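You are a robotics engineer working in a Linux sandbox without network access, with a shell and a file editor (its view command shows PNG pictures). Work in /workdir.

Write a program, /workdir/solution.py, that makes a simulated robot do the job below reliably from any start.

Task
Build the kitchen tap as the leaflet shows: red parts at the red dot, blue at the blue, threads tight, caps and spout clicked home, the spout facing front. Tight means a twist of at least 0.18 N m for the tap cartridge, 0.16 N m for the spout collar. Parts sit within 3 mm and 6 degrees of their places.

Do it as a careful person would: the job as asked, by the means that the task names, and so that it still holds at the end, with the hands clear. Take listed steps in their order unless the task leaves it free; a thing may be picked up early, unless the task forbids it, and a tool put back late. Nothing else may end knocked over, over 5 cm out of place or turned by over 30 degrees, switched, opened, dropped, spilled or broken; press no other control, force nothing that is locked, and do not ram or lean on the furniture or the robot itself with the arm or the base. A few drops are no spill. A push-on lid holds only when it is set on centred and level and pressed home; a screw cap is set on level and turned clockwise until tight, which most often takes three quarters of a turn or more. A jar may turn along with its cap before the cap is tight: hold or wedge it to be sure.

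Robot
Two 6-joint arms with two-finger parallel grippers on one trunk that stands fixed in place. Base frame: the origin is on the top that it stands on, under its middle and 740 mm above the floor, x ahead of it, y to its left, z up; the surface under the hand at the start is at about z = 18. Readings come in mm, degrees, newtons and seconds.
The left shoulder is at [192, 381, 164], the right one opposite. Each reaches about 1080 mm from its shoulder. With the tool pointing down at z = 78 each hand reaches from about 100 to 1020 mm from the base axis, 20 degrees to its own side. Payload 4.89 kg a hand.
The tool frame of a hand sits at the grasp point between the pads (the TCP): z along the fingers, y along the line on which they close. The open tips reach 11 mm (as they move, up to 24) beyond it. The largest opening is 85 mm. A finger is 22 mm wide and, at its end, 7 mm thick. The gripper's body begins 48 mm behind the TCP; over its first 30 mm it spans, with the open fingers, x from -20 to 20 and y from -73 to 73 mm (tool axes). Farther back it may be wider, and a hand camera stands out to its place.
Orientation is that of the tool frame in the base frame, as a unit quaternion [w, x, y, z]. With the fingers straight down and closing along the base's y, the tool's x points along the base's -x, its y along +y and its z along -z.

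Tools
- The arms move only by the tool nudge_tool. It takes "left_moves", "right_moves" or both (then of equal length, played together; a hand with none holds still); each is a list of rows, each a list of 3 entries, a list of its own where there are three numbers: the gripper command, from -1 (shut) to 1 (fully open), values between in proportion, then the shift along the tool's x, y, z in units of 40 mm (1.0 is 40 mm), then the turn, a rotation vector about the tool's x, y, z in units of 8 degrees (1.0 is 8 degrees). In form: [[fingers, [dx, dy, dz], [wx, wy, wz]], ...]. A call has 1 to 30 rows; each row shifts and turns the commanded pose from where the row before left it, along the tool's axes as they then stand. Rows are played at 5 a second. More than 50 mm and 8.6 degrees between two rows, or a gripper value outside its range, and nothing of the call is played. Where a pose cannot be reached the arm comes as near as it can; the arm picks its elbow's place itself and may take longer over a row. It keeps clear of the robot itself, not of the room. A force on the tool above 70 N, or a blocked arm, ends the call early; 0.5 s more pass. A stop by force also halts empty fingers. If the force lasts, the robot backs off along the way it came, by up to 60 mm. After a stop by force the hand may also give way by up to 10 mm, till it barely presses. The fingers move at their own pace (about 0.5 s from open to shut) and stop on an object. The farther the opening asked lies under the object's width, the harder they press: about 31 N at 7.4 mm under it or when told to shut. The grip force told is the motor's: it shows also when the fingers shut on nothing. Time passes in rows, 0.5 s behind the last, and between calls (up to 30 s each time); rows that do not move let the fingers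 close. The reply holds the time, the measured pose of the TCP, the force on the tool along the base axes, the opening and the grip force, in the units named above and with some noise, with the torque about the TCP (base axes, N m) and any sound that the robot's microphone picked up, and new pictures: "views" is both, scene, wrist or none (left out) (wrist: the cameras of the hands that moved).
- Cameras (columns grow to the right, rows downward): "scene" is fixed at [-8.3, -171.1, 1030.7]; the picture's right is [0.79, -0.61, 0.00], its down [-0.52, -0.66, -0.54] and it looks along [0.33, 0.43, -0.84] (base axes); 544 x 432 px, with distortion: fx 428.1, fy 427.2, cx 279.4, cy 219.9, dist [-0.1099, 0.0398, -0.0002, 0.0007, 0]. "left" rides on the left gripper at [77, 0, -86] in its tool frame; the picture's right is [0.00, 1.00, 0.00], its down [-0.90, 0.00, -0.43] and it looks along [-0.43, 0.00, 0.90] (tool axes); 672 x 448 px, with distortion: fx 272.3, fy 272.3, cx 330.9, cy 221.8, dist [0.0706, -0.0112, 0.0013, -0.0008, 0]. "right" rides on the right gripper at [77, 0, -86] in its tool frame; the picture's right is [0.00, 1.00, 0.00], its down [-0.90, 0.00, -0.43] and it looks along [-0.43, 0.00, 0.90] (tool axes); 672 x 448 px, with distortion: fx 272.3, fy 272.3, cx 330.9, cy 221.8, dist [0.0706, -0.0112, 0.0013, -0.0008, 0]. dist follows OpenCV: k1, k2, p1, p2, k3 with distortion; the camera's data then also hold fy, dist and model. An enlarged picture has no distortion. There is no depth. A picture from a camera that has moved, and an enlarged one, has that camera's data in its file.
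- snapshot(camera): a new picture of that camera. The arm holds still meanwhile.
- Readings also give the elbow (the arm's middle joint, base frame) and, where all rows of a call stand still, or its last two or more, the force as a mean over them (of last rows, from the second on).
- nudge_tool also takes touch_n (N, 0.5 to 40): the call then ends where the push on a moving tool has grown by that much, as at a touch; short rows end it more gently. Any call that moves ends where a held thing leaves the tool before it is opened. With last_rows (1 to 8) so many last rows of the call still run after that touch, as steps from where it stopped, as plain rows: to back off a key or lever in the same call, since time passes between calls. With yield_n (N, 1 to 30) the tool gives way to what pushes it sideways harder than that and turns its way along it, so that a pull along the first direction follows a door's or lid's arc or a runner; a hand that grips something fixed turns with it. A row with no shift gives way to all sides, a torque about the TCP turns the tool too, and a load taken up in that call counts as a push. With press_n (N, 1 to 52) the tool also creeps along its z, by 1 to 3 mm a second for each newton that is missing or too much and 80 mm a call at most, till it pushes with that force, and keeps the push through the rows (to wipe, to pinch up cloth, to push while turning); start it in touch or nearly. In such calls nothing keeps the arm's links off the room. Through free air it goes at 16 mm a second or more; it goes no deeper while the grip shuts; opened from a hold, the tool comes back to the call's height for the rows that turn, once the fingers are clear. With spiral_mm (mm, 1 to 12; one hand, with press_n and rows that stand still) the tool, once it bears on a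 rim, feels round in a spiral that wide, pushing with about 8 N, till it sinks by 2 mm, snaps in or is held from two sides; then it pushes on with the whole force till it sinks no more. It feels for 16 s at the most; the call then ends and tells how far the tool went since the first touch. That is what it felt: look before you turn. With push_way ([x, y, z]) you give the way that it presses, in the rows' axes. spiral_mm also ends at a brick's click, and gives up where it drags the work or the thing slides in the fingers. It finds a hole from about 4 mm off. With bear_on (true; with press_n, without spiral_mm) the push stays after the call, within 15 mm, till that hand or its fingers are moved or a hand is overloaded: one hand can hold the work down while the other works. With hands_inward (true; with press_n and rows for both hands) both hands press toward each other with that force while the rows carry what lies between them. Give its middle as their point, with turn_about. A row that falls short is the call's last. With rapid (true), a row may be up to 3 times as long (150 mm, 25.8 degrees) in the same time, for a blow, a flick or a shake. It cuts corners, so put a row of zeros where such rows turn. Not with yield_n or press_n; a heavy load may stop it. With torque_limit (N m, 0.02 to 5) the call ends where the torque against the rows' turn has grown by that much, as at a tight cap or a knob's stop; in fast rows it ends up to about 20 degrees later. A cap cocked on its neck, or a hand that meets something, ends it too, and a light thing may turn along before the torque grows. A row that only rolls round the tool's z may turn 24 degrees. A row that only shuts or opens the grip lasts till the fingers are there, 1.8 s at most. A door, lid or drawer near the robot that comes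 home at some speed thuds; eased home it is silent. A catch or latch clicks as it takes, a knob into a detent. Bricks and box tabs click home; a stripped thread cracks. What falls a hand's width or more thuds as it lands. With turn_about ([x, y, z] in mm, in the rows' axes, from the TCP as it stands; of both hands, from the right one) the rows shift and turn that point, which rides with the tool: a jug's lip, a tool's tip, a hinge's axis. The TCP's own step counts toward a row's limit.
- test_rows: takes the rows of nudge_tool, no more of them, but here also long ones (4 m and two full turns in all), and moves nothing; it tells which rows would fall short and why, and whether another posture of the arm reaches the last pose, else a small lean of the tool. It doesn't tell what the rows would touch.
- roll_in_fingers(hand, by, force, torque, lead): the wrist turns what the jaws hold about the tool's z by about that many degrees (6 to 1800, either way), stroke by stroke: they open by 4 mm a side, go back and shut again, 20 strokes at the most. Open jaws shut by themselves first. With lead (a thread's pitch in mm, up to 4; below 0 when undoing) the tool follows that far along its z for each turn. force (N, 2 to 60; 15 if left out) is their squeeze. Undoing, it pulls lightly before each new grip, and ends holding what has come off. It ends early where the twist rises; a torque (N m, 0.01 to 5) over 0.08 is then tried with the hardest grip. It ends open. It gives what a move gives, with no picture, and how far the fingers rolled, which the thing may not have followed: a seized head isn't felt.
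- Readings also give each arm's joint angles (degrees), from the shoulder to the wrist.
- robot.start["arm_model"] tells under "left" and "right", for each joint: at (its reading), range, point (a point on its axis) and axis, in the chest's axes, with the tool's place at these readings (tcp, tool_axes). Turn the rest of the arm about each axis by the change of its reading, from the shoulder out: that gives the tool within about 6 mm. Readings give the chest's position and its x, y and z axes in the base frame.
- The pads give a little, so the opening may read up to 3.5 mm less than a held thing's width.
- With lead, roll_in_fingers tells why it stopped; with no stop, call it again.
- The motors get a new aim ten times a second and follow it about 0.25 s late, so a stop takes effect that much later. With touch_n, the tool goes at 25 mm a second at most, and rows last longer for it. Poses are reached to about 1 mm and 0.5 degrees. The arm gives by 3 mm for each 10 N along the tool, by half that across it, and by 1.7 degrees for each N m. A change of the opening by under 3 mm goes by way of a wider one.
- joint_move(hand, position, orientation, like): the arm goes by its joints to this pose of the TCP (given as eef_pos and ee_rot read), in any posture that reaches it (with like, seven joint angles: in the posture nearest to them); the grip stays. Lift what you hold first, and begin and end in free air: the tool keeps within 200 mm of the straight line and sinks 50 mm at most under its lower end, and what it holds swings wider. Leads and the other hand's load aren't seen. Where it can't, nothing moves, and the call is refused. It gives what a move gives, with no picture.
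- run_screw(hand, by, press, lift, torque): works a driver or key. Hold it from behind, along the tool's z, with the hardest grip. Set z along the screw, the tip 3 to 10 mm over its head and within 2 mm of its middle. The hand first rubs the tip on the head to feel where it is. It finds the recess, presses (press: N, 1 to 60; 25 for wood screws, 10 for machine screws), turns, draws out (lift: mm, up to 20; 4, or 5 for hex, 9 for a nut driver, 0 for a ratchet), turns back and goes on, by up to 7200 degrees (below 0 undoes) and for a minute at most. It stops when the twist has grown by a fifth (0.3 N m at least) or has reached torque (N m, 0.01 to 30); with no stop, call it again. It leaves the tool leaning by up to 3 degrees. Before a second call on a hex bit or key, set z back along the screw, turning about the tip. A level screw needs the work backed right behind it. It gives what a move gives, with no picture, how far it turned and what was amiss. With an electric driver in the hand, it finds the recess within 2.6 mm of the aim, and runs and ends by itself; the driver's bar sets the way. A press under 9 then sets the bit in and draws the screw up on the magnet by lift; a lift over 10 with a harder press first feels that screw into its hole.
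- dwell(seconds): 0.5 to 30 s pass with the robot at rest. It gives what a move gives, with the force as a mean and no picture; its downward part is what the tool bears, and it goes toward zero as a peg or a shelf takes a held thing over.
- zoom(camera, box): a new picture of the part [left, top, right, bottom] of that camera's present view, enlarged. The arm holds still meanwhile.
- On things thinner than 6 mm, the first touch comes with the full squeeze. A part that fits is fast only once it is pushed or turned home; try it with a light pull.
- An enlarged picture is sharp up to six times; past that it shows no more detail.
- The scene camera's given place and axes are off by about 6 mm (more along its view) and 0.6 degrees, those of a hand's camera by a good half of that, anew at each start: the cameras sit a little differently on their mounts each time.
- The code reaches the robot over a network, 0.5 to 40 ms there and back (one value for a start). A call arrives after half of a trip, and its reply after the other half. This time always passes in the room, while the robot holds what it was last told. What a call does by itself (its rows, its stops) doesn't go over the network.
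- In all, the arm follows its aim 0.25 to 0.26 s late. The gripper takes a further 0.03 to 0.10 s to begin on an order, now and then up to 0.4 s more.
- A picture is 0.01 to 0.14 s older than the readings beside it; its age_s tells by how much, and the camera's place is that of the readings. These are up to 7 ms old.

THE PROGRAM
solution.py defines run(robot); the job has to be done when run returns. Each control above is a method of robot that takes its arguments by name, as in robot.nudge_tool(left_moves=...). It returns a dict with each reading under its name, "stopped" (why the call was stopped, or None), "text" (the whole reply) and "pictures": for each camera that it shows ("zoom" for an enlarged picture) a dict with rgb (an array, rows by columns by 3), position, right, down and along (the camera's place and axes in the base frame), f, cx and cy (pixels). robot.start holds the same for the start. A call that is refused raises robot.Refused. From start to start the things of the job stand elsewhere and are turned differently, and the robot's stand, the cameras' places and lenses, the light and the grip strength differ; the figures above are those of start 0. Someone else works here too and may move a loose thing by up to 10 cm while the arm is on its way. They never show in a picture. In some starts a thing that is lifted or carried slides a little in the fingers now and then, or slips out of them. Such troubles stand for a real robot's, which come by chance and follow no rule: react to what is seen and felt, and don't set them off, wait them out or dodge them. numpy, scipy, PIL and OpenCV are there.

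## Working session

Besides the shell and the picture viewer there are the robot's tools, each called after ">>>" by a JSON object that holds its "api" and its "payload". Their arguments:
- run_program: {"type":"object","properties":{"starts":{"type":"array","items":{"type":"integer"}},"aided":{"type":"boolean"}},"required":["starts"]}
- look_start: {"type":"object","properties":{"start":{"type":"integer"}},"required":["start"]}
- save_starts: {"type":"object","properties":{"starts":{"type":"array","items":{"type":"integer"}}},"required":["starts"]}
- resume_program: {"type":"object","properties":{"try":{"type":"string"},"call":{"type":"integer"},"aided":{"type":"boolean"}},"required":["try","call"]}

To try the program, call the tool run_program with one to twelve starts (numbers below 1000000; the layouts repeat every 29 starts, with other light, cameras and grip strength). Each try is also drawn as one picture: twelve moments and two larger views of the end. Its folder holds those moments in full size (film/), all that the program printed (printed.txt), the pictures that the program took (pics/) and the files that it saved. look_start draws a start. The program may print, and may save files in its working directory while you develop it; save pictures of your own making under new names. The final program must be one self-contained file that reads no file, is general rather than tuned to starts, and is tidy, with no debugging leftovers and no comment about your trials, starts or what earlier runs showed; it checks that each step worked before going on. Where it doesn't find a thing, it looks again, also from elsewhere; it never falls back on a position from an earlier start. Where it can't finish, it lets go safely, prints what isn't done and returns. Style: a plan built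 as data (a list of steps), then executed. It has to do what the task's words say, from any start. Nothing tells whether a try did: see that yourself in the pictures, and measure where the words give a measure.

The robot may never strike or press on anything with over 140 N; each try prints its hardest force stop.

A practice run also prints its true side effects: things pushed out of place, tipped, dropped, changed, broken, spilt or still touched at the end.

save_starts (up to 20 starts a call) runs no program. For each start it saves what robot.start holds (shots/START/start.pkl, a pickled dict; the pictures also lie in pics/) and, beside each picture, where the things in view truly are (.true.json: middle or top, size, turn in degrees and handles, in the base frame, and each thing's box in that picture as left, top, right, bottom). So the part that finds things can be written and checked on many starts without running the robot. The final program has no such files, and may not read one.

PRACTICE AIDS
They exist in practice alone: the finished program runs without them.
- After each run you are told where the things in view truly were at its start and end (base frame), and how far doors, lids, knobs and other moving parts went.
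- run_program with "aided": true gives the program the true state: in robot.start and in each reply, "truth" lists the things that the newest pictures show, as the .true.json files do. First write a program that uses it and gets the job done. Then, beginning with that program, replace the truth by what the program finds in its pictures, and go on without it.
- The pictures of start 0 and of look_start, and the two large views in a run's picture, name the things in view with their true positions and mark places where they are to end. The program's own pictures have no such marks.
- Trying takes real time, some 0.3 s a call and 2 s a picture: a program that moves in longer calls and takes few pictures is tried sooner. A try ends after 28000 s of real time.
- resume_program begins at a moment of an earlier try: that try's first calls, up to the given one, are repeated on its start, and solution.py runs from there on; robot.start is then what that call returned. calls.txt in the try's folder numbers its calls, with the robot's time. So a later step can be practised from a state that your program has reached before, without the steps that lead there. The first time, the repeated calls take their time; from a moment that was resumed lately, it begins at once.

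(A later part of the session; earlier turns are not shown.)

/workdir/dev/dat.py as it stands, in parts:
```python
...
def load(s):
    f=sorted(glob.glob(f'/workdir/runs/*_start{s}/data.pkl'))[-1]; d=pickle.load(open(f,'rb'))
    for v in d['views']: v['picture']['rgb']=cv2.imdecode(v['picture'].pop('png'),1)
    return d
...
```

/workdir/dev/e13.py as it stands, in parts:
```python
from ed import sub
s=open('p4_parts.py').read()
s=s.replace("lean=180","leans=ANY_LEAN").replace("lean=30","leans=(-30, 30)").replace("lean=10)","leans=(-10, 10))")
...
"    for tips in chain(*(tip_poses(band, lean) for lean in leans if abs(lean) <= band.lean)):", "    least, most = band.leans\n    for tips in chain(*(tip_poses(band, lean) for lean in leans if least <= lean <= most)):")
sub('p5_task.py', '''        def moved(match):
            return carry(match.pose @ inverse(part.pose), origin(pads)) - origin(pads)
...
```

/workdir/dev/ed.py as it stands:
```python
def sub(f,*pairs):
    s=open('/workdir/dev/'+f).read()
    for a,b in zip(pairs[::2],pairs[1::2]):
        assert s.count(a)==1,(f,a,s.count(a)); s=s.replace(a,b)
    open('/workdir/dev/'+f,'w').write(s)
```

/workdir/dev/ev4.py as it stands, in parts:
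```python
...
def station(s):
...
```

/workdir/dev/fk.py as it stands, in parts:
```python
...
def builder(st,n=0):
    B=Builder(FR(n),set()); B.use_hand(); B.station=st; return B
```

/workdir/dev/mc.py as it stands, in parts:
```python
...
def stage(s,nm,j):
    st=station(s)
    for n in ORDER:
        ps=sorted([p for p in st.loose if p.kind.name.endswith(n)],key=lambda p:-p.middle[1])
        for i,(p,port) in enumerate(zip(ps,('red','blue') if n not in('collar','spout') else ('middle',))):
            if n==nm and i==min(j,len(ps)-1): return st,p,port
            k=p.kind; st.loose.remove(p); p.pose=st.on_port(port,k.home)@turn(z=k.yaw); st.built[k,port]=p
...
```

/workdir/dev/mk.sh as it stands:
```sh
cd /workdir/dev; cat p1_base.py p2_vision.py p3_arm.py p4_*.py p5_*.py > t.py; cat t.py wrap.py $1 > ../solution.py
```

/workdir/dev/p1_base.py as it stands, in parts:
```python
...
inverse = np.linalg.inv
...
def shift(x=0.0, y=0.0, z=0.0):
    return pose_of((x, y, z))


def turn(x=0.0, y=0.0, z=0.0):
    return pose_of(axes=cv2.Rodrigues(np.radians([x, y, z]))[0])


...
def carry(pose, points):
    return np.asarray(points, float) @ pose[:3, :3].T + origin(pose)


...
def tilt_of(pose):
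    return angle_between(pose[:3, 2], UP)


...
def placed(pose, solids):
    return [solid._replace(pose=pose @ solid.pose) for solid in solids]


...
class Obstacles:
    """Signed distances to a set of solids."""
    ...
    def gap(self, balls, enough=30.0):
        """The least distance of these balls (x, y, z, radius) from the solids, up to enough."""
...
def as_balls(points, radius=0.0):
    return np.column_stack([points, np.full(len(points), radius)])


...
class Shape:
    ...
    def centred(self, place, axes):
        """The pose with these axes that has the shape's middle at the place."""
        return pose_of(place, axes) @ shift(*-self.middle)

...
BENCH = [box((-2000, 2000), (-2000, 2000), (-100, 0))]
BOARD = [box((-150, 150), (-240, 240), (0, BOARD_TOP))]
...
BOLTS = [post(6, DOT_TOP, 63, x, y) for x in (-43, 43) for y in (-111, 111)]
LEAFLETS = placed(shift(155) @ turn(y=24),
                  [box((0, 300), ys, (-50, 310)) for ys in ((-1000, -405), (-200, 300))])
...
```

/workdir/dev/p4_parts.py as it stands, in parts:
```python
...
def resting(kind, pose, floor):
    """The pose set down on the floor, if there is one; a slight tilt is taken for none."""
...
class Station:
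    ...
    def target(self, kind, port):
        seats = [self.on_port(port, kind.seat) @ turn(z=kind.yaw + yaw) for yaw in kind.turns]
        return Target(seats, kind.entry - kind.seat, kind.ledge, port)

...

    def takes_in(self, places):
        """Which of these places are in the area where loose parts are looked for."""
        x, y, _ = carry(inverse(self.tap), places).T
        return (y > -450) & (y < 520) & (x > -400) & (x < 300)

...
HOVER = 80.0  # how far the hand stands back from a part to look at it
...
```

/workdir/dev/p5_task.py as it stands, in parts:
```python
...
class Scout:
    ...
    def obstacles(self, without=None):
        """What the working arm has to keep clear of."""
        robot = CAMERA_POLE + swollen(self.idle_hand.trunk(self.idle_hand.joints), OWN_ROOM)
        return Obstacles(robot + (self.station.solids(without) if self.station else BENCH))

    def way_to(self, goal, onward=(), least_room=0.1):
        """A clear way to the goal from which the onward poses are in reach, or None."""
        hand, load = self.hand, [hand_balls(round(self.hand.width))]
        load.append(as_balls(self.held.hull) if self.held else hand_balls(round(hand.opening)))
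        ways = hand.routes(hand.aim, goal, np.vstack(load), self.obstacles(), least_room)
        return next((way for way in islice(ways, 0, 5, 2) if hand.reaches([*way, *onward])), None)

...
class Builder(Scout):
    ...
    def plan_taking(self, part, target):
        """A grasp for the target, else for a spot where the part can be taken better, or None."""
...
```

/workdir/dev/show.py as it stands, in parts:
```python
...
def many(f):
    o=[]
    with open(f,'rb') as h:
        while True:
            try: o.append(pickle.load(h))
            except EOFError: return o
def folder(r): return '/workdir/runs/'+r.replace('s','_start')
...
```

>>> {"api": "run_program", "payload": {"starts": [88,116,117,118,119,120,121,123,132,134,136,144]}}

```text
start 88: the program ran to its end; ended at 1011 s after 435 calls; force stops 0; side effects: none; picture: runs/030_start88/film.png
truly, at the start (base frame, mm): fibre washer middle [233.0, 635.0, 37.0], turned -90.0 degrees; valve shroud middle [433.0, 301.0, 39.0], turned 43.0 degrees; cross handle middle [430.0, 635.0, 34.0], turned -67.0 degrees; fibre washer middle [233.0, 245.0, 37.0], turned -90.0 degrees; valve shroud middle [443.0, 544.0, 39.0], turned 49.0 degrees; cross handle middle [222.0, 362.0, 34.0], turned -47.0 degrees; tap cartridge middle [123.0, 642.0, 12.0], turned -87.0 degrees; index cap middle [262.0, 489.0, 34.0], turned 74.0 degrees; tap cartridge middle [393.0, 159.0, 38.0], turned 124.0 degrees; index cap middle [242.0, 284.0, 34.0], turned -32.0 degrees; spout collar middle [452.0, 378.0, 35.0], turned 62.0 degrees; tap spout middle [506.0, 189.0, 119.0], turned 50.0 degrees; leg tube middle [458.0, 105.0, 58.0], turned -90.0 degrees; leg tube middle [383.0, 105.0, 58.0], turned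 -90.0 degrees; leg socket middle [458.0, 25.0, 24.0], turned -90.0 degrees; leg tube middle [308.0, 105.0, 58.0], turned -90.0 degrees
truly, at the end (base frame, mm): fibre washer middle [349.0, 525.0, 101.0], turned -91.0 degrees; valve shroud middle [348.0, 354.0, 117.0], turned 43.0 degrees; cross handle middle [348.0, 525.0, 138.0], turned -45.0 degrees; valve shroud middle [349.0, 525.0, 117.0], turned 48.0 degrees; cross handle middle [348.0, 355.0, 138.0], turned -45.0 degrees; index cap middle [348.0, 525.0, 155.0], turned 75.0 degrees; index cap middle [348.0, 355.0, 155.0], turned -29.0 degrees; spout collar middle [348.0, 440.0, 103.0], turned 67.0 degrees; tap spout middle [289.0, 439.0, 195.0], turned -90.0 degrees
The tap is built.
clock 1010.7 calls 435 pics 78 cpu 100

start 116: the program ran to its end; ended at 977 s after 429 calls; force stops 0; side effects: none; picture: runs/030_start116/film.png
truly, at the start (base frame, mm): fibre washer middle [233.0, 435.0, 37.0], turned -90.0 degrees; valve shroud middle [452.0, 288.0, 39.0], turned 159.0 degrees; cross handle middle [427.0, 418.0, 34.0], turned 19.0 degrees; fibre washer middle [233.0, 45.0, 37.0], turned -90.0 degrees; valve shroud middle [426.0, 181.0, 39.0], turned -15.0 degrees; cross handle middle [251.0, 167.0, 34.0], turned 88.0 degrees; tap cartridge middle [138.0, 273.0, 38.0], turned 28.0 degrees; index cap middle [249.0, 317.0, 34.0], turned 86.0 degrees; tap cartridge middle [222.0, -16.0, 38.0], turned 97.0 degrees; index cap middle [219.0, 70.0, 34.0], turned -177.0 degrees; spout collar middle [246.0, 267.0, 35.0], turned 8.0 degrees; tap spout middle [506.0, -11.0, 119.0], turned 50.0 degrees; leg tube middle [458.0, -95.0, 58.0], turned -90.0 degrees; tap leaflet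 middle [612.0, 265.0, 133.0], turned -90.0 degrees; leg tube middle [383.0, -95.0, 58.0], turned -90.0 degrees; leg tube middle [308.0, -95.0, 58.0], turned -90.0 degrees
truly, at the end (base frame, mm): fibre washer middle [348.0, 325.0, 101.0], turned 76.0 degrees; valve shroud middle [348.0, 325.0, 117.0], turned 158.0 degrees; cross handle middle [348.0, 325.0, 138.0], turned 45.0 degrees; fibre washer middle [348.0, 155.0, 101.0], turned -89.0 degrees; valve shroud middle [348.0, 154.0, 117.0], turned 150.0 degrees; cross handle middle [348.0, 155.0, 138.0], turned 45.0 degrees; index cap middle [348.0, 325.0, 155.0], turned 87.0 degrees; tap cartridge middle [348.0, 155.0, 121.0], turned 136.0 degrees; index cap middle [348.0, 155.0, 155.0], turned -176.0 degrees; spout collar middle [348.0, 240.0, 103.0], turned 10.0 degrees; tap spout middle [289.0, 240.0, 195.0], turned -90.0 degrees
The tap is built.
clock 976.5 calls 429 pics 77 cpu 95

start 117: the program ran to its end; ended at 998 s after 432 calls; force stops 0; side effects: none; picture: runs/030_start117/film.png
truly, at the start (base frame, mm): fibre washer middle [233.0, 635.0, 37.0], turned -90.0 degrees; valve shroud middle [433.0, 301.0, 39.0], turned 43.0 degrees; cross handle middle [430.0, 635.0, 34.0], turned -67.0 degrees; fibre washer middle [233.0, 245.0, 37.0], turned -90.0 degrees; valve shroud middle [443.0, 544.0, 39.0], turned 49.0 degrees; cross handle middle [222.0, 362.0, 34.0], turned -47.0 degrees; tap cartridge middle [123.0, 642.0, 12.0], turned -87.0 degrees; tap cartridge middle [393.0, 159.0, 38.0], turned 124.0 degrees; index cap middle [242.0, 284.0, 34.0], turned -32.0 degrees; spout collar middle [452.0, 378.0, 35.0], turned 62.0 degrees; tap spout middle [506.0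, 189.0, 119.0], turned 50.0 degrees; leg tube middle [458.0, 105.0, 58.0], turned -90.0 degrees; leg socket middle [458.0, 25.0, 24.0], turned -90.0 degrees; leg leaflet middle [612.0, -185.0, 133.0], turned -90.0 degrees; leg tube middle [383.0, 105.0, 58.0], turned -90.0 degrees; leg socket middle [383.0, 25.0, 24.0], turned -90.0 degrees
truly, at the end (base frame, mm): fibre washer middle [348.0, 525.0, 101.0], turned -90.0 degrees; valve shroud middle [348.0, 355.0, 117.0], turned 46.0 degrees; cross handle middle [348.0, 525.0, 138.0], turned -45.0 degrees; valve shroud middle [348.0, 525.0, 117.0], turned 49.0 degrees; cross handle middle [348.0, 355.0, 138.0], turned -45.0 degrees; index cap middle [348.0, 525.0, 155.0], turned 72.0 degrees; index cap middle [348.0, 355.0, 155.0], turned -29.0 degrees; spout collar middle [348.0, 440.0, 103.0], turned 66.0 degrees; tap spout middle [289.0, 440.0, 195.0], turned -90.0 degrees
The tap is built.
clock 997.9 calls 432 pics 77 cpu 97

start 118: the program ran to its end; ended at 1121 s after 474 calls; force stops 0; side effects: none; picture: runs/030_start118/film.png
truly, at the start (base frame, mm): fibre washer middle [233.0, 635.0, 37.0], turned -90.0 degrees; valve shroud middle [240.0, 479.0, 39.0], turned -47.0 degrees; cross handle middle [458.0, 594.0, 34.0], turned -177.0 degrees; fibre washer middle [233.0, 245.0, 37.0], turned -90.0 degrees; valve shroud middle [372.0, 291.0, 39.0], turned 93.0 degrees; cross handle middle [257.0, 396.0, 34.0], turned -68.0 degrees; tap cartridge middle [201.0, 758.0, 12.0], turned -166.0 degrees; index cap middle [315.0, 638.0, 34.0], turned -45.0 degrees; tap cartridge middle [174.0, 174.0, 38.0], turned 142.0 degrees; index cap middle [254.0, 319.0, 34.0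], turned -83.0 degrees; spout collar middle [443.0, 469.0, 35.0], turned 147.0 degrees; tap spout middle [506.0, 189.0, 119.0], turned 50.0 degrees; leg tube middle [458.0, 105.0, 58.0], turned -90.0 degrees; leg tube middle [383.0, 105.0, 58.0], turned -90.0 degrees; leg socket middle [458.0, 25.0, 24.0], turned -90.0 degrees; leg tube middle [308.0, 105.0, 58.0], turned -90.0 degrees
truly, at the end (base frame, mm): fibre washer middle [348.0, 524.0, 101.0], turned -91.0 degrees; valve shroud middle [348.0, 525.0, 117.0], turned -47.0 degrees; cross handle middle [348.0, 525.0, 138.0], turned -135.0 degrees; valve shroud middle [348.0, 354.0, 117.0], turned 92.0 degrees; cross handle middle [348.0, 355.0, 138.0], turned -45.0 degrees; tap cartridge middle [348.0, 525.0, 121.0], turned -94.0 degrees; index cap middle [348.0, 525.0, 155.0], turned -47.0 degrees; index cap middle [348.0, 355.0, 155.0], turned 126.0 degrees; spout collar middle [348.0, 440.0, 103.0], turned 147.0 degrees; tap spout middle [289.0, 440.0, 195.0], turned -90.0 degrees
Attempt 1 to fit the handle at the red port: the fingers did not close on it
The tap is built.
clock 1120.8 calls 474 pics 89 cpu 146

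start 119: the program ran to its end; ended at 956 s after 427 calls; force stops 0; side effects: none; picture: runs/030_start119/film.png
truly, at the start (base frame, mm): fibre washer middle [233.0, 435.0, 37.0], turned -90.0 degrees; valve shroud middle [371.0, 414.0, 39.0], turned -79.0 degrees; cross handle middle [458.0, 435.0, 34.0], turned -70.0 degrees; fibre washer middle [233.0, 45.0, 37.0], turned -90.0 degrees; valve shroud middle [378.0, 60.0, 39.0], turned -115.0 degrees; cross handle middle [228.0, 220.0, 35.0], turned -82.0 degrees; tap cartridge middle [136.0, 262.0, 38.0], turned -48.0 degrees; index cap middle [261.0, 407.0, 34.0], turned 81.0 degrees; tap cartridge middle [202.0, -25.0, 38.0], turned -99.0 degrees; index cap middle [238.0, 91.0, 34.0], turned -85.0 degrees; spout collar middle [448.0, 315.0, 35.0], turned -138.0 degrees; tap spout middle [506.0, -11.0, 119.0], turned 50.0 degrees; leg tube middle [458.0, -95.0, 58.0], turned -90.0 degrees; battery pack middle [864.0, -15.0, 318.0], turned 60.0 degrees; orange t-shirt middle [171.0, 755.0, 19.0], its own corners (two of the hem, then the upper outer ends) [[242.0, 801.0, 2.0], [261.0, 790.0, 2.0], [208.0, 705.0, 1.0], [234.0, 707.0, 2.0]], the middle of its top edge [75.0, 744.0, 21.0], 23% lying open; leg tube middle [383.0, -95.0, 58.0], turned -90.0 degrees
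truly, at the end (base frame, mm): fibre washer middle [348.0, 325.0, 101.0], turned 105.0 degrees; valve shroud middle [349.0, 325.0, 117.0], turned -79.0 degrees; cross handle middle [348.0, 325.0, 138.0], turned -45.0 degrees; valve shroud middle [349.0, 155.0, 117.0], turned -116.0 degrees; cross handle middle [348.0, 155.0, 138.0], turned -45.0 degrees; index cap middle [348.0, 325.0, 155.0], turned 83.0 degrees; index cap middle [348.0, 155.0, 155.0], turned -84.0 degrees; spout collar middle [348.0, 240.0, 103.0], turned -131.0 degrees; tap spout middle [289.0, 240.0, 195.0], turned -90.0 degrees
The tap is built.
clock 955.8 calls 427 pics 77 cpu 89

start 120: the program ran to its end; ended at 1028 s after 446 calls; force stops 0; side effects: none; picture: runs/030_start120/film.png
truly, at the start (base frame, mm): fibre washer middle [233.0, 635.0, 37.0], turned -90.0 degrees; valve shroud middle [362.0, 634.0, 39.0], turned -86.0 degrees; cross handle middle [458.0, 635.0, 34.0], turned -70.0 degrees; fibre washer middle [233.0, 245.0, 37.0], turned -90.0 degrees; valve shroud middle [447.0, 351.0, 39.0], turned 107.0 degrees; cross handle middle [444.0, 551.0, 34.0], turned -83.0 degrees; tap cartridge middle [165.0, 618.0, 38.0], turned 18.0 degrees; index cap middle [256.0, 577.0, 34.0], turned -64.0 degrees; tap cartridge middle [135.0, 262.0, 38.0], turned 41.0 degrees; index cap middle [230.0, 346.0, 34.0], turned -46.0 degrees; spout collar middle [243.0, 430.0, 35.0], turned -120.0 degrees; tap spout middle [506.0, 189.0, 119.0], turned 50.0 degrees; leg tube middle [458.0, 105.0, 58.0], turned -90.0 degrees; leg socket middle [458.0, 25.0, 24.0], turned -90.0 degrees; leg tube middle [383.0, 105.0, 58.0], turned -90.0 degrees; leg leaflet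 middle [612.0, -185.0, 133.0], turned -90.0 degrees
truly, at the end (base frame, mm): fibre washer middle [348.0, 525.0, 101.0], turned -90.0 degrees; valve shroud middle [349.0, 525.0, 117.0], turned -84.0 degrees; cross handle middle [348.0, 355.0, 138.0], turned -45.0 degrees; valve shroud middle [348.0, 354.0, 117.0], turned 102.0 degrees; cross handle middle [348.0, 525.0, 138.0], turned 135.0 degrees; tap cartridge middle [348.0, 525.0, 121.0], turned -7.0 degrees; index cap middle [348.0, 525.0, 155.0], turned -64.0 degrees; index cap middle [348.0, 355.0, 155.0], turned -46.0 degrees; spout collar middle [348.0, 440.0, 103.0], turned -121.0 degrees; tap spout middle [289.0, 440.0, 195.0], turned -90.0 degrees
The tap is built.
clock 1027.9 calls 446 pics 77 cpu 96

start 121: the program ran to its end; ended at 978 s after 432 calls; force stops 0; side effects: none; picture: runs/030_start121/film.png
truly, at the start (base frame, mm): fibre washer middle [233.0, 435.0, 37.0], turned -90.0 degrees; valve shroud middle [300.0, 422.0, 39.0], turned -121.0 degrees; cross handle middle [458.0, 435.0, 34.0], turned -70.0 degrees; fibre washer middle [233.0, 45.0, 37.0], turned -90.0 degrees; valve shroud middle [424.0, 327.0, 39.0], turned 73.0 degrees; cross handle middle [340.0, 60.0, 34.0], turned -56.0 degrees; tap cartridge middle [371.0, 499.0, 38.0], turned -115.0 degrees; index cap middle [256.0, 336.0, 34.0], turned -119.0 degrees; tap cartridge middle [162.0, 218.0, 38.0], turned 167.0 degrees; index cap middle [236.0, 124.0, 37.0], turned 91.0 degrees; spout collar middle [447.0, 120.0, 35.0], turned -36.0 degrees; tap spout middle [506.0, -11.0, 119.0], turned 50.0 degrees; leg tube middle [383.0, -95.0, 58.0], turned -90.0 degrees; orange t-shirt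 middle [171.0, 755.0, 19.0], its own corners (two of the hem, then the upper outer ends) [[242.0, 801.0, 2.0], [261.0, 790.0, 2.0], [208.0, 705.0, 1.0], [234.0, 707.0, 2.0]], the middle of its top edge [75.0, 744.0, 21.0], 23% lying open; leg tube middle [458.0, -95.0, 58.0], turned -90.0 degrees; leg tube middle [308.0, -95.0, 58.0], turned -90.0 degrees
truly, at the end (base frame, mm): fibre washer middle [348.0, 325.0, 101.0], turned 76.0 degrees; valve shroud middle [348.0, 155.0, 117.0], turned -165.0 degrees; cross handle middle [348.0, 325.0, 138.0], turned -45.0 degrees; valve shroud middle [348.0, 324.0, 117.0], turned -78.0 degrees; cross handle middle [348.0, 155.0, 138.0], turned -45.0 degrees; tap cartridge middle [348.0, 325.0, 121.0], turned -119.0 degrees; index cap middle [348.0, 325.0, 155.0], turned -120.0 degrees; index cap middle [348.0, 155.0, 155.0], turned 2.0 degrees; spout collar middle [348.0, 240.0, 103.0], turned -36.0 degrees; tap spout middle [289.0, 240.0, 195.0], turned -90.0 degrees
The tap is built.
clock 977.9 calls 432 pics 78 cpu 91

start 123: the program ran to its end; ended at 956 s after 429 calls; force stops 0; side effects: none; picture: runs/030_start123/film.png
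truly, at the start (base frame, mm): fibre washer middle [233.0, 385.0, 37.0], turned -90.0 degrees; valve shroud middle [295.0, 382.0, 39.0], turned 22.0 degrees; cross handle middle [434.0, 343.0, 34.0], turned -134.0 degrees; fibre washer middle [233.0, -5.0, 37.0], turned -90.0 degrees; valve shroud middle [361.0, 14.0, 39.0], turned -164.0 degrees; cross handle middle [229.0, 159.0, 34.0], turned -49.0 degrees; tap cartridge middle [342.0, 461.0, 38.0], turned -40.0 degrees; index cap middle [237.0, 326.0, 37.0], turned 63.0 degrees; tap cartridge middle [291.0, -90.0, 38.0], turned 30.0 degrees; index cap middle [258.0, 22.0, 34.0], turned 172.0 degrees; spout collar middle [244.0, 261.0, 35.0], turned -85.0 degrees; tap spout middle [506.0, -61.0, 119.0], turned 50.0 degrees; orange t-shirt middle [171.0, 705.0, 19.0], its own corners (two of the hem, then the upper outer ends) [[242.0, 751.0, 2.0], [261.0, 740.0, 2.0], [208.0, 655.0, 1.0], [234.0, 657.0, 2.0]], the middle of its top edge [75.0, 694.0, 21.0], 23% lying open; leg tube middle [458.0, -145.0, 58.0], turned -90.0 degrees; tap leaflet middle [609.0, 231.0, 133.0], turned -91.0 degrees; leg tube middle [383.0, -145.0, 58.0], turned -90.0 degrees
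truly, at the end (base frame, mm): fibre washer middle [348.0, 275.0, 101.0], turned 72.0 degrees; valve shroud middle [349.0, 275.0, 117.0], turned 22.0 degrees; cross handle middle [348.0, 275.0, 138.0], turned -135.0 degrees; valve shroud middle [348.0, 104.0, 117.0], turned -164.0 degrees; cross handle middle [348.0, 105.0, 138.0], turned -45.0 degrees; tap cartridge middle [348.0, 275.0, 121.0], turned -46.0 degrees; index cap middle [348.0, 275.0, 155.0], turned 137.0 degrees; index cap middle [348.0, 105.0, 155.0], turned 174.0 degrees; spout collar middle [348.0, 190.0, 103.0], turned -83.0 degrees; tap spout middle [289.0, 190.0, 195.0], turned -90.0 degrees
The tap is built.
clock 956.4 calls 429 pics 79 cpu 94

start 132: the program ran to its end; ended at 1249 s after 502 calls; force stops 0; side effects: none; picture: runs/030_start132/film.png
truly, at the start (base frame, mm): fibre washer middle [233.0, 385.0, 37.0], turned -90.0 degrees; valve shroud middle [389.0, 354.0, 39.0], turned 6.0 degrees; cross handle middle [443.0, 98.0, 34.0], turned 28.0 degrees; fibre washer middle [233.0, -5.0, 37.0], turned -90.0 degrees; valve shroud middle [297.0, 21.0, 39.0], turned 127.0 degrees; cross handle middle [225.0, 209.0, 34.0], turned 142.0 degrees; tap cartridge middle [139.0, 211.0, 38.0], turned -59.0 degrees; index cap middle [259.0, 347.0, 34.0], turned -93.0 degrees; tap cartridge middle [83.0, 57.0, 38.0], turned 24.0 degrees; index cap middle [229.0, 129.0, 34.0], turned -76.0 degrees; spout collar middle [459.0, 244.0, 35.0], turned -132.0 degrees; tap spout middle [506.0, -61.0, 119.0], turned 50.0 degrees; leg tube middle [383.0, -145.0, 58.0], turned -90.0 degrees; leg tube middle [458.0, -145.0, 58.0], turned -90.0 degrees; leg tube middle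 [308.0, -145.0, 58.0], turned -90.0 degrees; cabinet knob middle [822.0, 645.0, 134.0], turned -86.0 degrees
truly, at the end (base frame, mm): valve shroud middle [389.0, 354.0, 39.0], turned 6.0 degrees; cross handle middle [443.0, 98.0, 34.0], turned 28.0 degrees; fibre washer middle [348.0, 105.0, 102.0], turned -91.0 degrees; valve shroud middle [297.0, 21.0, 39.0], turned 127.0 degrees; cross handle middle [225.0, 209.0, 34.0], turned 142.0 degrees; tap cartridge middle [348.0, 275.0, 121.0], turned 8.0 degrees; index cap middle [259.0, 347.0, 34.0], turned -93.0 degrees; tap cartridge middle [523.0, 84.0, 12.0], turned 10.0 degrees; index cap middle [229.0, 129.0, 34.0], turned -76.0 degrees; spout collar middle [459.0, 244.0, 35.0], turned -132.0 degrees; tap spout middle [506.0, -61.0, 119.0], turned 50.0 degrees; leg tube middle [458.0, -145.0, 58.0], turned -90.0 degrees; leg tube middle [383.0, -145.0, 58.0], turned -90.0 degrees; tap leaflet middle [626.0, 224.0, 133.0], turned -88.0 degrees; leg tube middle [308.0, -145.0, 58.0], turned -90.0 degrees; leg socket middle [458.0, -225.0, 24.0], turned -90.0 degrees
Attempt 1 to fit the blue cartridge at the blue port: stopped in row 22 (left hand): the held thing left the tool; the commanded pose is now the measured one
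Attempt 2 to fit the blue cartridge at the blue port: there is no way to take it
Attempt 3 to fit the blue cartridge at the blue port: no blue cartridge is to be seen
Attempt 4 to fit the blue cartridge at the blue port: no blue cartridge is to be seen
Attempt 5 to fit the blue cartridge at the blue port: no blue cartridge is to be seen
Not done: fit the blue cartridge at the blue port; fit the shroud at the red port; fit the shroud at the blue port; fit the handle at the red port; fit the handle at the blue port; fit the red cap at the red port; fit the blue cap at the blue port; fit the collar at the middle port; fit the spout at the middle port; check the red handle; check the blue handle; take the hand away
clock 1249.3 calls 502 pics 156 cpu 627

start 134: the program ran to its end; ended at 1054 s after 464 calls; force stops 0; side effects: none; picture: runs/030_start134/film.png
truly, at the start (base frame, mm): fibre washer middle [233.0, 385.0, 37.0], turned -90.0 degrees; valve shroud middle [436.0, 72.0, 39.0], turned 124.0 degrees; cross handle middle [442.0, 252.0, 34.0], turned 24.0 degrees; fibre washer middle [233.0, -5.0, 37.0], turned -90.0 degrees; valve shroud middle [397.0, 7.0, 39.0], turned -83.0 degrees; cross handle middle [232.0, 197.0, 34.0], turned 113.0 degrees; tap cartridge middle [408.0, 450.0, 38.0], turned 34.0 degrees; index cap middle [224.0, 355.0, 34.0], turned -141.0 degrees; tap cartridge middle [139.0, 143.0, 38.0], turned 45.0 degrees; index cap middle [244.0, 76.0, 34.0], turned -95.0 degrees; spout collar middle [436.0, 360.0, 35.0], turned -175.0 degrees; tap spout middle [506.0, -61.0, 119.0], turned 50.0 degrees; leg tube middle [383.0, -145.0, 58.0], turned -90.0 degrees; leg tube middle [458.0, -145.0, 58.0], turned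 -90.0 degrees; leg tube middle [308.0, -145.0, 58.0], turned -90.0 degrees; tap leaflet middle [623.0, 225.0, 133.0], turned -90.0 degrees
truly, at the end (base frame, mm): valve shroud middle [349.0, 275.0, 117.0], turned 109.0 degrees; cross handle middle [348.0, 275.0, 138.0], turned -45.0 degrees; valve shroud middle [348.0, 105.0, 117.0], turned -84.0 degrees; cross handle middle [348.0, 105.0, 138.0], turned 135.0 degrees; tap cartridge middle [348.0, 275.0, 121.0], turned 28.0 degrees; index cap middle [348.0, 275.0, 155.0], turned -145.0 degrees; index cap middle [348.0, 105.0, 155.0], turned -95.0 degrees; spout collar middle [348.0, 190.0, 103.0], turned -173.0 degrees; tap spout middle [289.0, 190.0, 195.0], turned -90.0 degrees
Attempt 1 to fit the shroud at the blue port: the fingers did not close on it
The tap is built.
clock 1054.4 calls 464 pics 87 cpu 113

start 136: the program ran to its end; ended at 1070 s after 463 calls; force stops 0; side effects: none; picture: runs/030_start136/film.png
truly, at the start (base frame, mm): fibre washer middle [233.0, 385.0, 37.0], turned -90.0 degrees; valve shroud middle [439.0, 267.0, 39.0], turned 72.0 degrees; cross handle middle [431.0, 151.0, 34.0], turned -42.0 degrees; fibre washer middle [233.0, -5.0, 37.0], turned -90.0 degrees; valve shroud middle [438.0, 75.0, 39.0], turned -1.0 degrees; cross handle middle [237.0, 128.0, 34.0], turned -65.0 degrees; tap cartridge middle [322.0, 469.0, 38.0], turned 5.0 degrees; index cap middle [247.0, 307.0, 34.0], turned 135.0 degrees; tap cartridge middle [362.0, -95.0, 18.0], turned 173.0 degrees; index cap middle [237.0, 30.0, 34.0], turned -167.0 degrees; spout collar middle [369.0, 379.0, 35.0], turned -107.0 degrees; tap spout middle [506.0, -61.0, 119.0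], turned 50.0 degrees; leg tube middle [383.0, -145.0, 58.0], turned -90.0 degrees; leg tube middle [458.0, -145.0, 58.0], turned -90.0 degrees; leg tube middle [308.0, -145.0, 58.0], turned -90.0 degrees; cabinet knob middle [821.0, 645.0, 134.0], turned -86.0 degrees
truly, at the end (base frame, mm): valve shroud middle [348.0, 276.0, 117.0], turned 71.0 degrees; cross handle middle [348.0, 275.0, 138.0], turned 135.0 degrees; valve shroud middle [348.0, 105.0, 117.0], turned -1.0 degrees; cross handle middle [348.0, 105.0, 138.0], turned -45.0 degrees; index cap middle [348.0, 275.0, 155.0], turned 137.0 degrees; index cap middle [348.0, 105.0, 155.0], turned -167.0 degrees; spout collar middle [348.0, 190.0, 103.0], turned -101.0 degrees; tap spout middle [289.0, 190.0, 195.0], turned -90.0 degrees
The tap is built.
clock 1069.6 calls 463 pics 82 cpu 114

start 144: the program ran to its end; ended at 1120 s after 493 calls; force stops 0; side effects: none; picture: runs/030_start144/film.png
truly, at the start (base frame, mm): fibre washer middle [233.0, 635.0, 37.0], turned -90.0 degrees; valve shroud middle [364.0, 638.0, 39.0], turned -101.0 degrees; cross handle middle [458.0, 635.0, 34.0], turned -70.0 degrees; fibre washer middle [233.0, 245.0, 37.0], turned -90.0 degrees; valve shroud middle [442.0, 358.0, 39.0], turned -97.0 degrees; cross handle middle [223.0, 457.0, 34.0], turned -52.0 degrees; tap cartridge middle [156.0, 692.0, 38.0], turned 117.0 degrees; index cap middle [255.0, 568.0, 34.0], turned 52.0 degrees; tap cartridge middle [334.0, 143.0, 20.0], turned 58.0 degrees; index cap middle [246.0, 360.0, 34.0], turned 27.0 degrees; spout collar middle [390.0, 261.0, 35.0], turned 69.0 degrees; tap spout middle [506.0, 189.0, 119.0], turned 50.0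 degrees; leg tube middle [383.0, 105.0, 58.0], turned -90.0 degrees; leg tube middle [458.0, 105.0, 58.0], turned -90.0 degrees; leg tube middle [308.0, 105.0, 58.0], turned -90.0 degrees; orange t-shirt middle [171.0, 955.0, 19.0], its own corners (two of the hem, then the upper outer ends) [[242.0, 1001.0, 2.0], [261.0, 990.0, 2.0], [208.0, 905.0, 1.0], [234.0, 907.0, 2.0]], the middle of its top edge [75.0, 944.0, 21.0], 23% lying open
truly, at the end (base frame, mm): fibre washer middle [348.0, 525.0, 101.0], turned -84.0 degrees; valve shroud middle [348.0, 525.0, 117.0], turned -101.0 degrees; cross handle middle [348.0, 355.0, 138.0], turned -45.0 degrees; valve shroud middle [348.0, 354.0, 117.0], turned -96.0 degrees; cross handle middle [348.0, 525.0, 138.0], turned -45.0 degrees; tap cartridge middle [348.0, 525.0, 121.0], turned 50.0 degrees; index cap middle [348.0, 525.0, 155.0], turned 53.0 degrees; index cap middle [348.0, 355.0, 155.0], turned 29.0 degrees; spout collar middle [348.0, 440.0, 103.0], turned 72.0 degrees; tap spout middle [289.0, 440.0, 195.0], turned -90.0 degrees
Attempt 1 to fit the red cap at the red port: the fingers did not close on it
The tap is built.
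clock 1119.9 calls 493 pics 92 cpu 134
```

```bash
cd /workdir/dev; grep TROUBLE ../runs/030_*/log.txt | cut -c9-200
```

```text
030_start118/log.txt:247 594 p44 TROUBLE the fingers did not close on it
030_start132/log.txt:156 354 p29 TROUBLE stopped in row 22 (left hand): the held thing left the tool; the commanded pose is now the measured one
030_start132/log.txt:180 410 p38 TROUBLE there is no way to take it
030_start132/log.txt:293 706 p79 TROUBLE no blue cartridge is to be seen
030_start132/log.txt:396 971 p117 TROUBLE no blue cartridge is to be seen
030_start132/log.txt:500 1241 p155 TROUBLE no blue cartridge is to be seen
030_start134/log.txt:209 517 p39 TROUBLE the fingers did not close on it
030_start144/log.txt:330 733 p59 TROUBLE the fingers did not close on it
```

```bash
cd /workdir/dev; export OMP_NUM_THREADS=1; sed -n '/fit the blue cart/,$p' ../runs/030_start132/log.txt | cut -c1-150 | head -50; python3 show.py raw 030s132:32,36,37,38; sed -n 150,157p ../runs/030_start132/trace.txt | cut -c1-250
```

```text
139 324 p27 == fit the blue cartridge at the blue port
142 329 p28 measure blue cartridge 0.88 [83.17,57.39,38.19] 0.49 0.00
142 329 p28 grasp 21.57 23 36.00 0.00 0.00 True
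146 338 p29 measure blue cartridge 0.83 [83.38,57.51,37.8] 0.04 0.00
146 338 p29 grasp 19.25 23 36.00 0.00 0.00 True
153 347 p29 closed 22.90 23 [0.17,0.23,0.49] [0.3,0.4,-0.3] 23.1
156 354 p29 ['heard: thud']
156 354 p29 TROUBLE stopped in row 22 (left hand): the held thing left the tool; the commanded pose is now the measured one
156 354 p29 == fit the blue cartridge at the blue port
160 362 p30   from 20.00 45.00 [16.7,1.0,104.2,89.1,78.7,-144.9]
163 365 p31   from 100.00 45.00 [8.3,-27.0,131.0,109.9,71.3,-70.8]
163 365 p31 examine blue cartridge 0.09 [5.15,6.86,1.74] [9.27,-1.52,9.55]
171 375 p35   seen blue cartridge 0.53 [511.49,80.23,38.32] 99.00
171 375 p35   seen collar 0.62 [458.73,243.57,35.0] 0.00
171 375 p35   seen handle 0.45 [444.08,97.07,34.0] 0.00
171 375 p35   seen handle 0.44 [223.6,209.86,34.0] 0.00
171 375 p35   seen shroud 0.62 [389.17,353.6,39.2] 0.00
171 375 p35   seen shroud 0.53 [297.84,20.36,39.2] 0.00
171 375 p35   seen red cap 0.80 [258.77,347.37,34.5] 0.00
171 375 p35   seen blue cap 0.67 [230.02,129.61,34.5] 0.00
177 405 p37   from 120.00 45.00 [11.3,0.8,126.2,139.9,74.9,-47.0]
180 410 p38   from -140.00 30.00 [28.1,12.1,105.4,119.7,94.2,68.1]
180 410 p38 study blue cartridge 0.73 98.12 [522.99,85.06,13.46] 98.40
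180 410 p38 measure blue cartridge 0.81 [522.43,85.42,12.03] 99.18 0.00
180 410 p38 TROUBLE there is no way to take it
180 410 p38 == fit the blue cartridge at the blue port
184 426 p39   from -60.00 45.00 [37.2,10.2,93.5,85.7,97.9,158.5]
187 429 p40   from -140.00 45.00 [48.9,-6.5,115.8,110.2,109.5,88.9]
187 429 p40 examine blue cartridge 0.11 [0.73,-4.75,-20.72] [-6.71,-0.77,-1.61]
195 439 p44   seen blue cartridge 0.51 [509.03,82.83,40.97] 89.55
195 439 p44   seen collar 0.63 [458.23,243.75,35.0] 0.00
195 439 p44   seen handle 0.46 [443.32,97.62,34.0] 0.00
195 439 p44   seen handle 0.45 [223.86,209.94,34.0] 0.00
195 439 p44   seen shroud 0.60 [388.42,353.56,39.2] 0.00
195 439 p44   seen shroud 0.60 [297.07,21.66,39.2] 0.00
195 439 p44   seen red cap 0.81 [258.15,347.21,34.5] 0.00
195 439 p44   seen blue cap 0.82 [229.1,130.84,34.5] 0.00
201 468 p46   from 100.00 45.00 [7.9,3.3,120.9,130.2,71.1,-71.0]
204 473 p47   from 180.00 45.00 [30.5,3.6,124.1,145.2,99.4,29.4]
204 473 p47 study blue cartridge 0.53 89.14 [522.4,87.01,21.45] 91.53
204 473 p47 measure blue cartridge 0.48 [522.05,87.88,22.3] 91.18 None
204 473 p47   suspect blue cartridge 0.51 [509.03,82.83,40.97] 89.55
204 473 p47   suspect blue cartridge 0.44 [501.95,77.22,55.61] 55.52
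210 491 p49   from 100.00 45.00 [8.8,1.4,120.3,128.0,71.3,-69.9]
213 495 p50   from 180.00 45.00 [31.4,2.0,122.9,142.1,99.5,30.2]
213 495 p50 study blue cartridge 0.30 117.19 [515.77,81.09,35.7] 118.14
213 495 p50 measure blue cartridge 0.34 [519.39,81.19,32.0] 119.56 None
213 495 p50   suspect blue cartridge 0.44 [500.92,77.32,52.72] 128.68
213 495 p50   suspect blue cartridge 0.42 [504.2,52.95,53.64] 59.75
219 510 p52   from 100.00 45.00 [11.7,3.4,118.9,129.6,71.5,-67.1]
150 343.9 nudge_tool {'left_moves': 12, 'touch_n': 8} [84.5,63.1,62.0] [-0.7,0.3,0.0] [-0.02,0.0,0.01] 36.0 0.1 [64.1,-5.4,0.0,141.6,136.4,90.1,-40.8] []
151 344.6 joint_move {} [84.6,63.2,58.5] [-0.3,-0.2,-0.1] [0.0,0.01,0.0] 36.0 0.2 [64.1,-4.8,0.0,141.9,137.2,90.1,-40.8] []
152 345.6 dwell {'seconds': 0.5} [84.6,63.1,58.5] [-0.3,0.4,0.1] [-0.03,-0.01,0.01] 36.0 0.1 [64.1,-4.8,0.0,141.9,137.2,90.1,-40.8] []
153 347.1 nudge_tool {'left_moves': 1} [84.5,63.2,58.7] [0.3,0.4,-0.3] [0.02,0.01,0.0] 22.9 23.1 [64.1,-4.8,0.0,141.9,137.2,90.0,-40.8] []
154 348.6 nudge_tool {'left_moves': 4, 'touch_n': 20} [84.5,63.3,75.9] [0.4,0.1,-0.1] [-0.03,-0.02,-0.01] 22.9 22.8 [64.1,-7.4,0.0,140.5,133.2,90.1,-40.8] []
155 348.6 test_rows {'left_moves': 29}       ['every row is in reach']
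156 353.7 nudge_tool {'left_moves': 28} [399.7,188.3,329.8] [-0.3,-0.5,-0.6] [0.0,0.01,0.02] 14.7 0.1 [15.3,-13.8,0.0,104.4,90.2,90.0,7.8] ['heard: thud', 'stopped in row 22 (left hand): the held thing left the tool; the commanded pose is now the mea
157 355.2 dwell {'seconds': 1} [399.5,188.2,330.0] [-1.2,0.4,0.0] [0.01,0.02,-0.01] 14.7 0.0 [15.3,-13.8,0.0,104.4,90.2,90.0,7.7] []
```

View /workdir/dev/v.png

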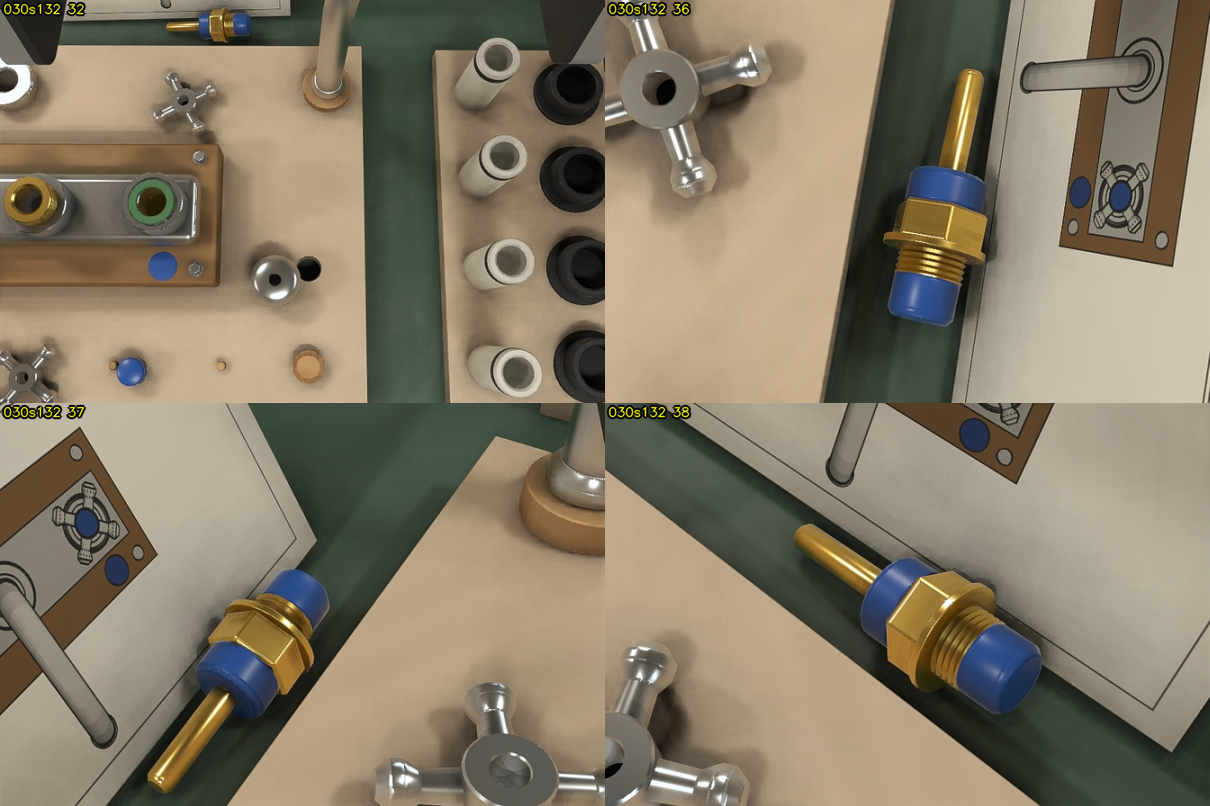

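```bash
cd /workdir/dev; export OMP_NUM_THREADS=1; python3 - <<'EOF'
import pickle,glob,json,numpy as np
L=pickle.load(open('layouts.pkl','rb'))
for s in range(29):
    off=round([t for t in L[s] if t['name']=='tap spout'][0]['centre'][1]+11,-1)
    print(s,[(t['name'][:3],round(t['centre'][0]-348),round(t['centre'][1]-240-off),t['yaw'],t['tilt']) for t in L[s] if 'leaflet' in t['name']])
print([t for t in L[0] if 'leaflet' in t['name']])
EOF
cat lf.py
```

```text
0 [('tap', 264, 25, -90.0, 0)]
1 [('tap', 285, 31, -90.0, 0)]
2 [('tap', 274, 43, -89.0, 0)]
3 [('leg', 264, -625, -90.0, 0), ('tap', 268, 62, -90.0, 0)]
4 []
5 [('tap', 281, 34, -89.0, 0), ('leg', 264, -625, -90.0, 0)]
6 [('tap', 264, 25, -90.0, 0), ('leg', 264, -625, -90.0, 0)]
7 [('tap', 261, 41, -91.0, 0), ('leg', 264, -625, -90.0, 0)]
8 [('tap', 283, 29, -90.0, 0)]
9 [('tap', 268, 54, -88.0, 0)]
10 [('tap', 262, 33, -88.0, 0)]
11 [('leg', 264, -625, -90.0, 0), ('tap', 276, 34, -90.0, 0)]
12 [('tap', 264, 65, -93.0, 0)]
13 [('tap', 264, 25, -90.0, 0)]
14 [('tap', 266, 39, -89.0, 0)]
15 []
16 [('tap', 271, 35, -90.0, 0)]
17 [('leg', 264, -625, -90.0, 0)]
18 []
19 [('tap', 253, 45, -91.0, 0)]
20 [('tap', 264, 25, -90.0, 0), ('leg', 264, -625, -90.0, 0)]
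21 []
22 []
23 [('leg', 264, -625, -90.0, 0), ('tap', 280, 37, -90.0, 0)]
24 []
25 []
26 [('leg', 264, -625, -90.0, 0), ('tap', 269, 56, -87.0, 0)]
27 []
28 [('tap', 272, 41, -89.0, 0)]
[{'name': 'tap leaflet', 'centre': [612.0, 265.0, 133.0], 'size': [420.0, 193.0, 265.0], 'yaw': -90.0, 'tilt': 0, 'foot_top_z': [0.0, 265.0], 'box': [342, 165, 685, 362]}]
from show import *
import re
ims=[];lab=[]
for r in ('023s4','023s5','023s7','023s9','023s13','023s14','023s15','023s19','023s20','023s23','024s0','024s21'):
    L=open(folder(r)+'/log.txt').read()
    k=int(re.search(r'p(\d+) spout ',L).group(1)); m=re.search(r'calibrated.*\[(.*)\] (\S+)',L); tap=shift(*eval(m.group(1)))@turn(z=float(m.group(2)))
    v,V=getview(r,k,getviews(r)[-1]['mount']); xs,ys=np.meshgrid(np.arange(380,80,-1.),np.arange(-100,-500,-1.),indexing='ij')
    P=V.project(carry(tap,np.dstack([xs,ys,0*xs]))).astype(np.float32); im=cv2.remap(v['picture']['rgb'],P[...,0],P[...,1],cv2.INTER_LINEAR)
    for y in (-210,-420): im[:,-100-y]=(255,0,0)
    im[380-155]=(255,0,0)
    ims.append(im); lab.append(r)
sheet(ims,4,.8,lab)
```

```bash
cd /workdir/dev; export OMP_NUM_THREADS=1; cat > e14.py <<'EOF'
from ed import sub
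sub('p1_base.py', "LEAFLETS = placed(shift(155) @ turn(y=24),", "LEAFLET_PLAY = 36  # the leaflets may stand up to this much nearer\nLEAFLETS = placed(shift(191) @ turn(y=24),")
sub('p4_parts.py', '''    def takes_in(self, places):''', '''    def leaflets(self, behind=None):
        """The leaflets, as near as they can stand; behind a part, if one is given."""
        for nearer in range(LEAFLET_PLAY, -1, -2):
            solids = placed(self.tap @ shift(-nearer), LEAFLETS)
            if not behind or Obstacles(solids).gap(as_balls(behind.hull)) > 0:
                break
        return solids

    def takes_in(self, places):''')
sub('p5_task.py', '''        return Obstacles(robot + (self.station.solids(without) if self.station else BENCH))
''', '''        if not self.station:
            return Obstacles(robot + BENCH)
        return Obstacles(robot + self.station.solids(without) + self.station.leaflets(without))
''')
EOF
python3 e14.py; sh mk.sh; cat > g1.py <<'EOF'
from mc import *
from show import many,folder
pose=[f for f in many(folder('030s132')+'/fits.pkl') if f['pic']==38][-1]['pose']
st,p,port=stage(132%29,'cartridge',1); p.pose=resting(p.kind,pose,0.); tg=st.target(p.kind,port)
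def go(st,p,tg):
    B=builder(st); t0=time.time(); g=B.plan_taking(p,tg)
    if g: B.hand.opening=g.opening
    print(p.kind.name,carry(inverse(st.tap),p.middle).round(),round(tilt_of(p.pose)),g and '%.0f w%d o%d tilt%.0f %s way %s'%(g.cost,g.band.width,g.opening,180-tilt_of(g.tool),g.target is tg,bool(B.way_to(g.tool@shift(z=-HOVER)))),round(time.time()-t0),flush=True)
go(st,p,tg)
# parts wedged in the gutter
for nm,tilts in (('cartridge',[90]),('cap',[0,90]),('shroud',[20,90]),('collar',[20,90]),('handle',[30]),('washer',[40])):
  for lx in (167,185):
    for tilt in tilts:
        st,p,port=stage(16,nm,1); k=p.kind; ob=Obstacles(placed(st.tap@shift(lx-191),LEAFLETS)+placed(st.tap,BOARD+BENCH)); R=turn(z=90*(tilt==90))@turn(y=tilt)
        c=[k.shape.centred(carry(st.tap,(x,-40,z)),R) for z in range(0,60) for x in range(150,190)]
        mid=k.shape.middle; pts=np.vstack([mid+(k.shape.hull-mid)*[a,a,b] for a in (1,.8,.6,.4,.2) for b in ((1,) if nm=='cartridge' else (1,.5,0))])
        p.pose=next(q for q in c if ob.gap(as_balls(carry(q,pts)))>-.2); print(lx,end=' '); go(st,p,st.target(k,port))
EOF
timeout 550 python3 g1.py 0
```

```text
blue cartridge [ 174. -105.   12.] 99 None 6
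167 blue cartridge [161. -40.  31.] 90 None 6
185 blue cartridge [165. -40.  15.] 90 None 6
167 blue cap [161. -40.  18.] 0 52 w20 o33 tilt20 True way True 1
167 blue cap [161. -40.  12.] 90 None 4
185 blue cap [161. -40.   9.] 0 None 8
185 blue cap [161. -40.  11.] 90 None 4
167 shroud [158. -40.  37.] 20 23 w39 o52 tilt5 True way True 1
167 shroud [162. -40.  38.] 90 None 4
185 shroud [173. -40.  23.] 20 22 w39 o52 tilt5 True way True 0
185 shroud [170. -40.  20.] 90 None 4
167 collar [157. -40.  33.] 20 23 w41 o54 tilt5 True way True 0
167 collar [162. -40.  42.] 90 None 4
185 collar [173. -40.  27.] 20 22 w41 o54 tilt5 True way True 0
185 collar [172. -40.  24.] 90 None 4
167 handle [150. -40.  35.] 30 26 w58 o71 tilt0 True way True 0
185 handle [163. -40.  24.] 30 25 w58 o71 tilt0 True way True 0
167 washer [158. -40.  21.] 40 73 w31 o44 tilt20 True way True 2
185 washer [164. -40.  12.] 40 73 w31 o44 tilt20 True way True 2
```

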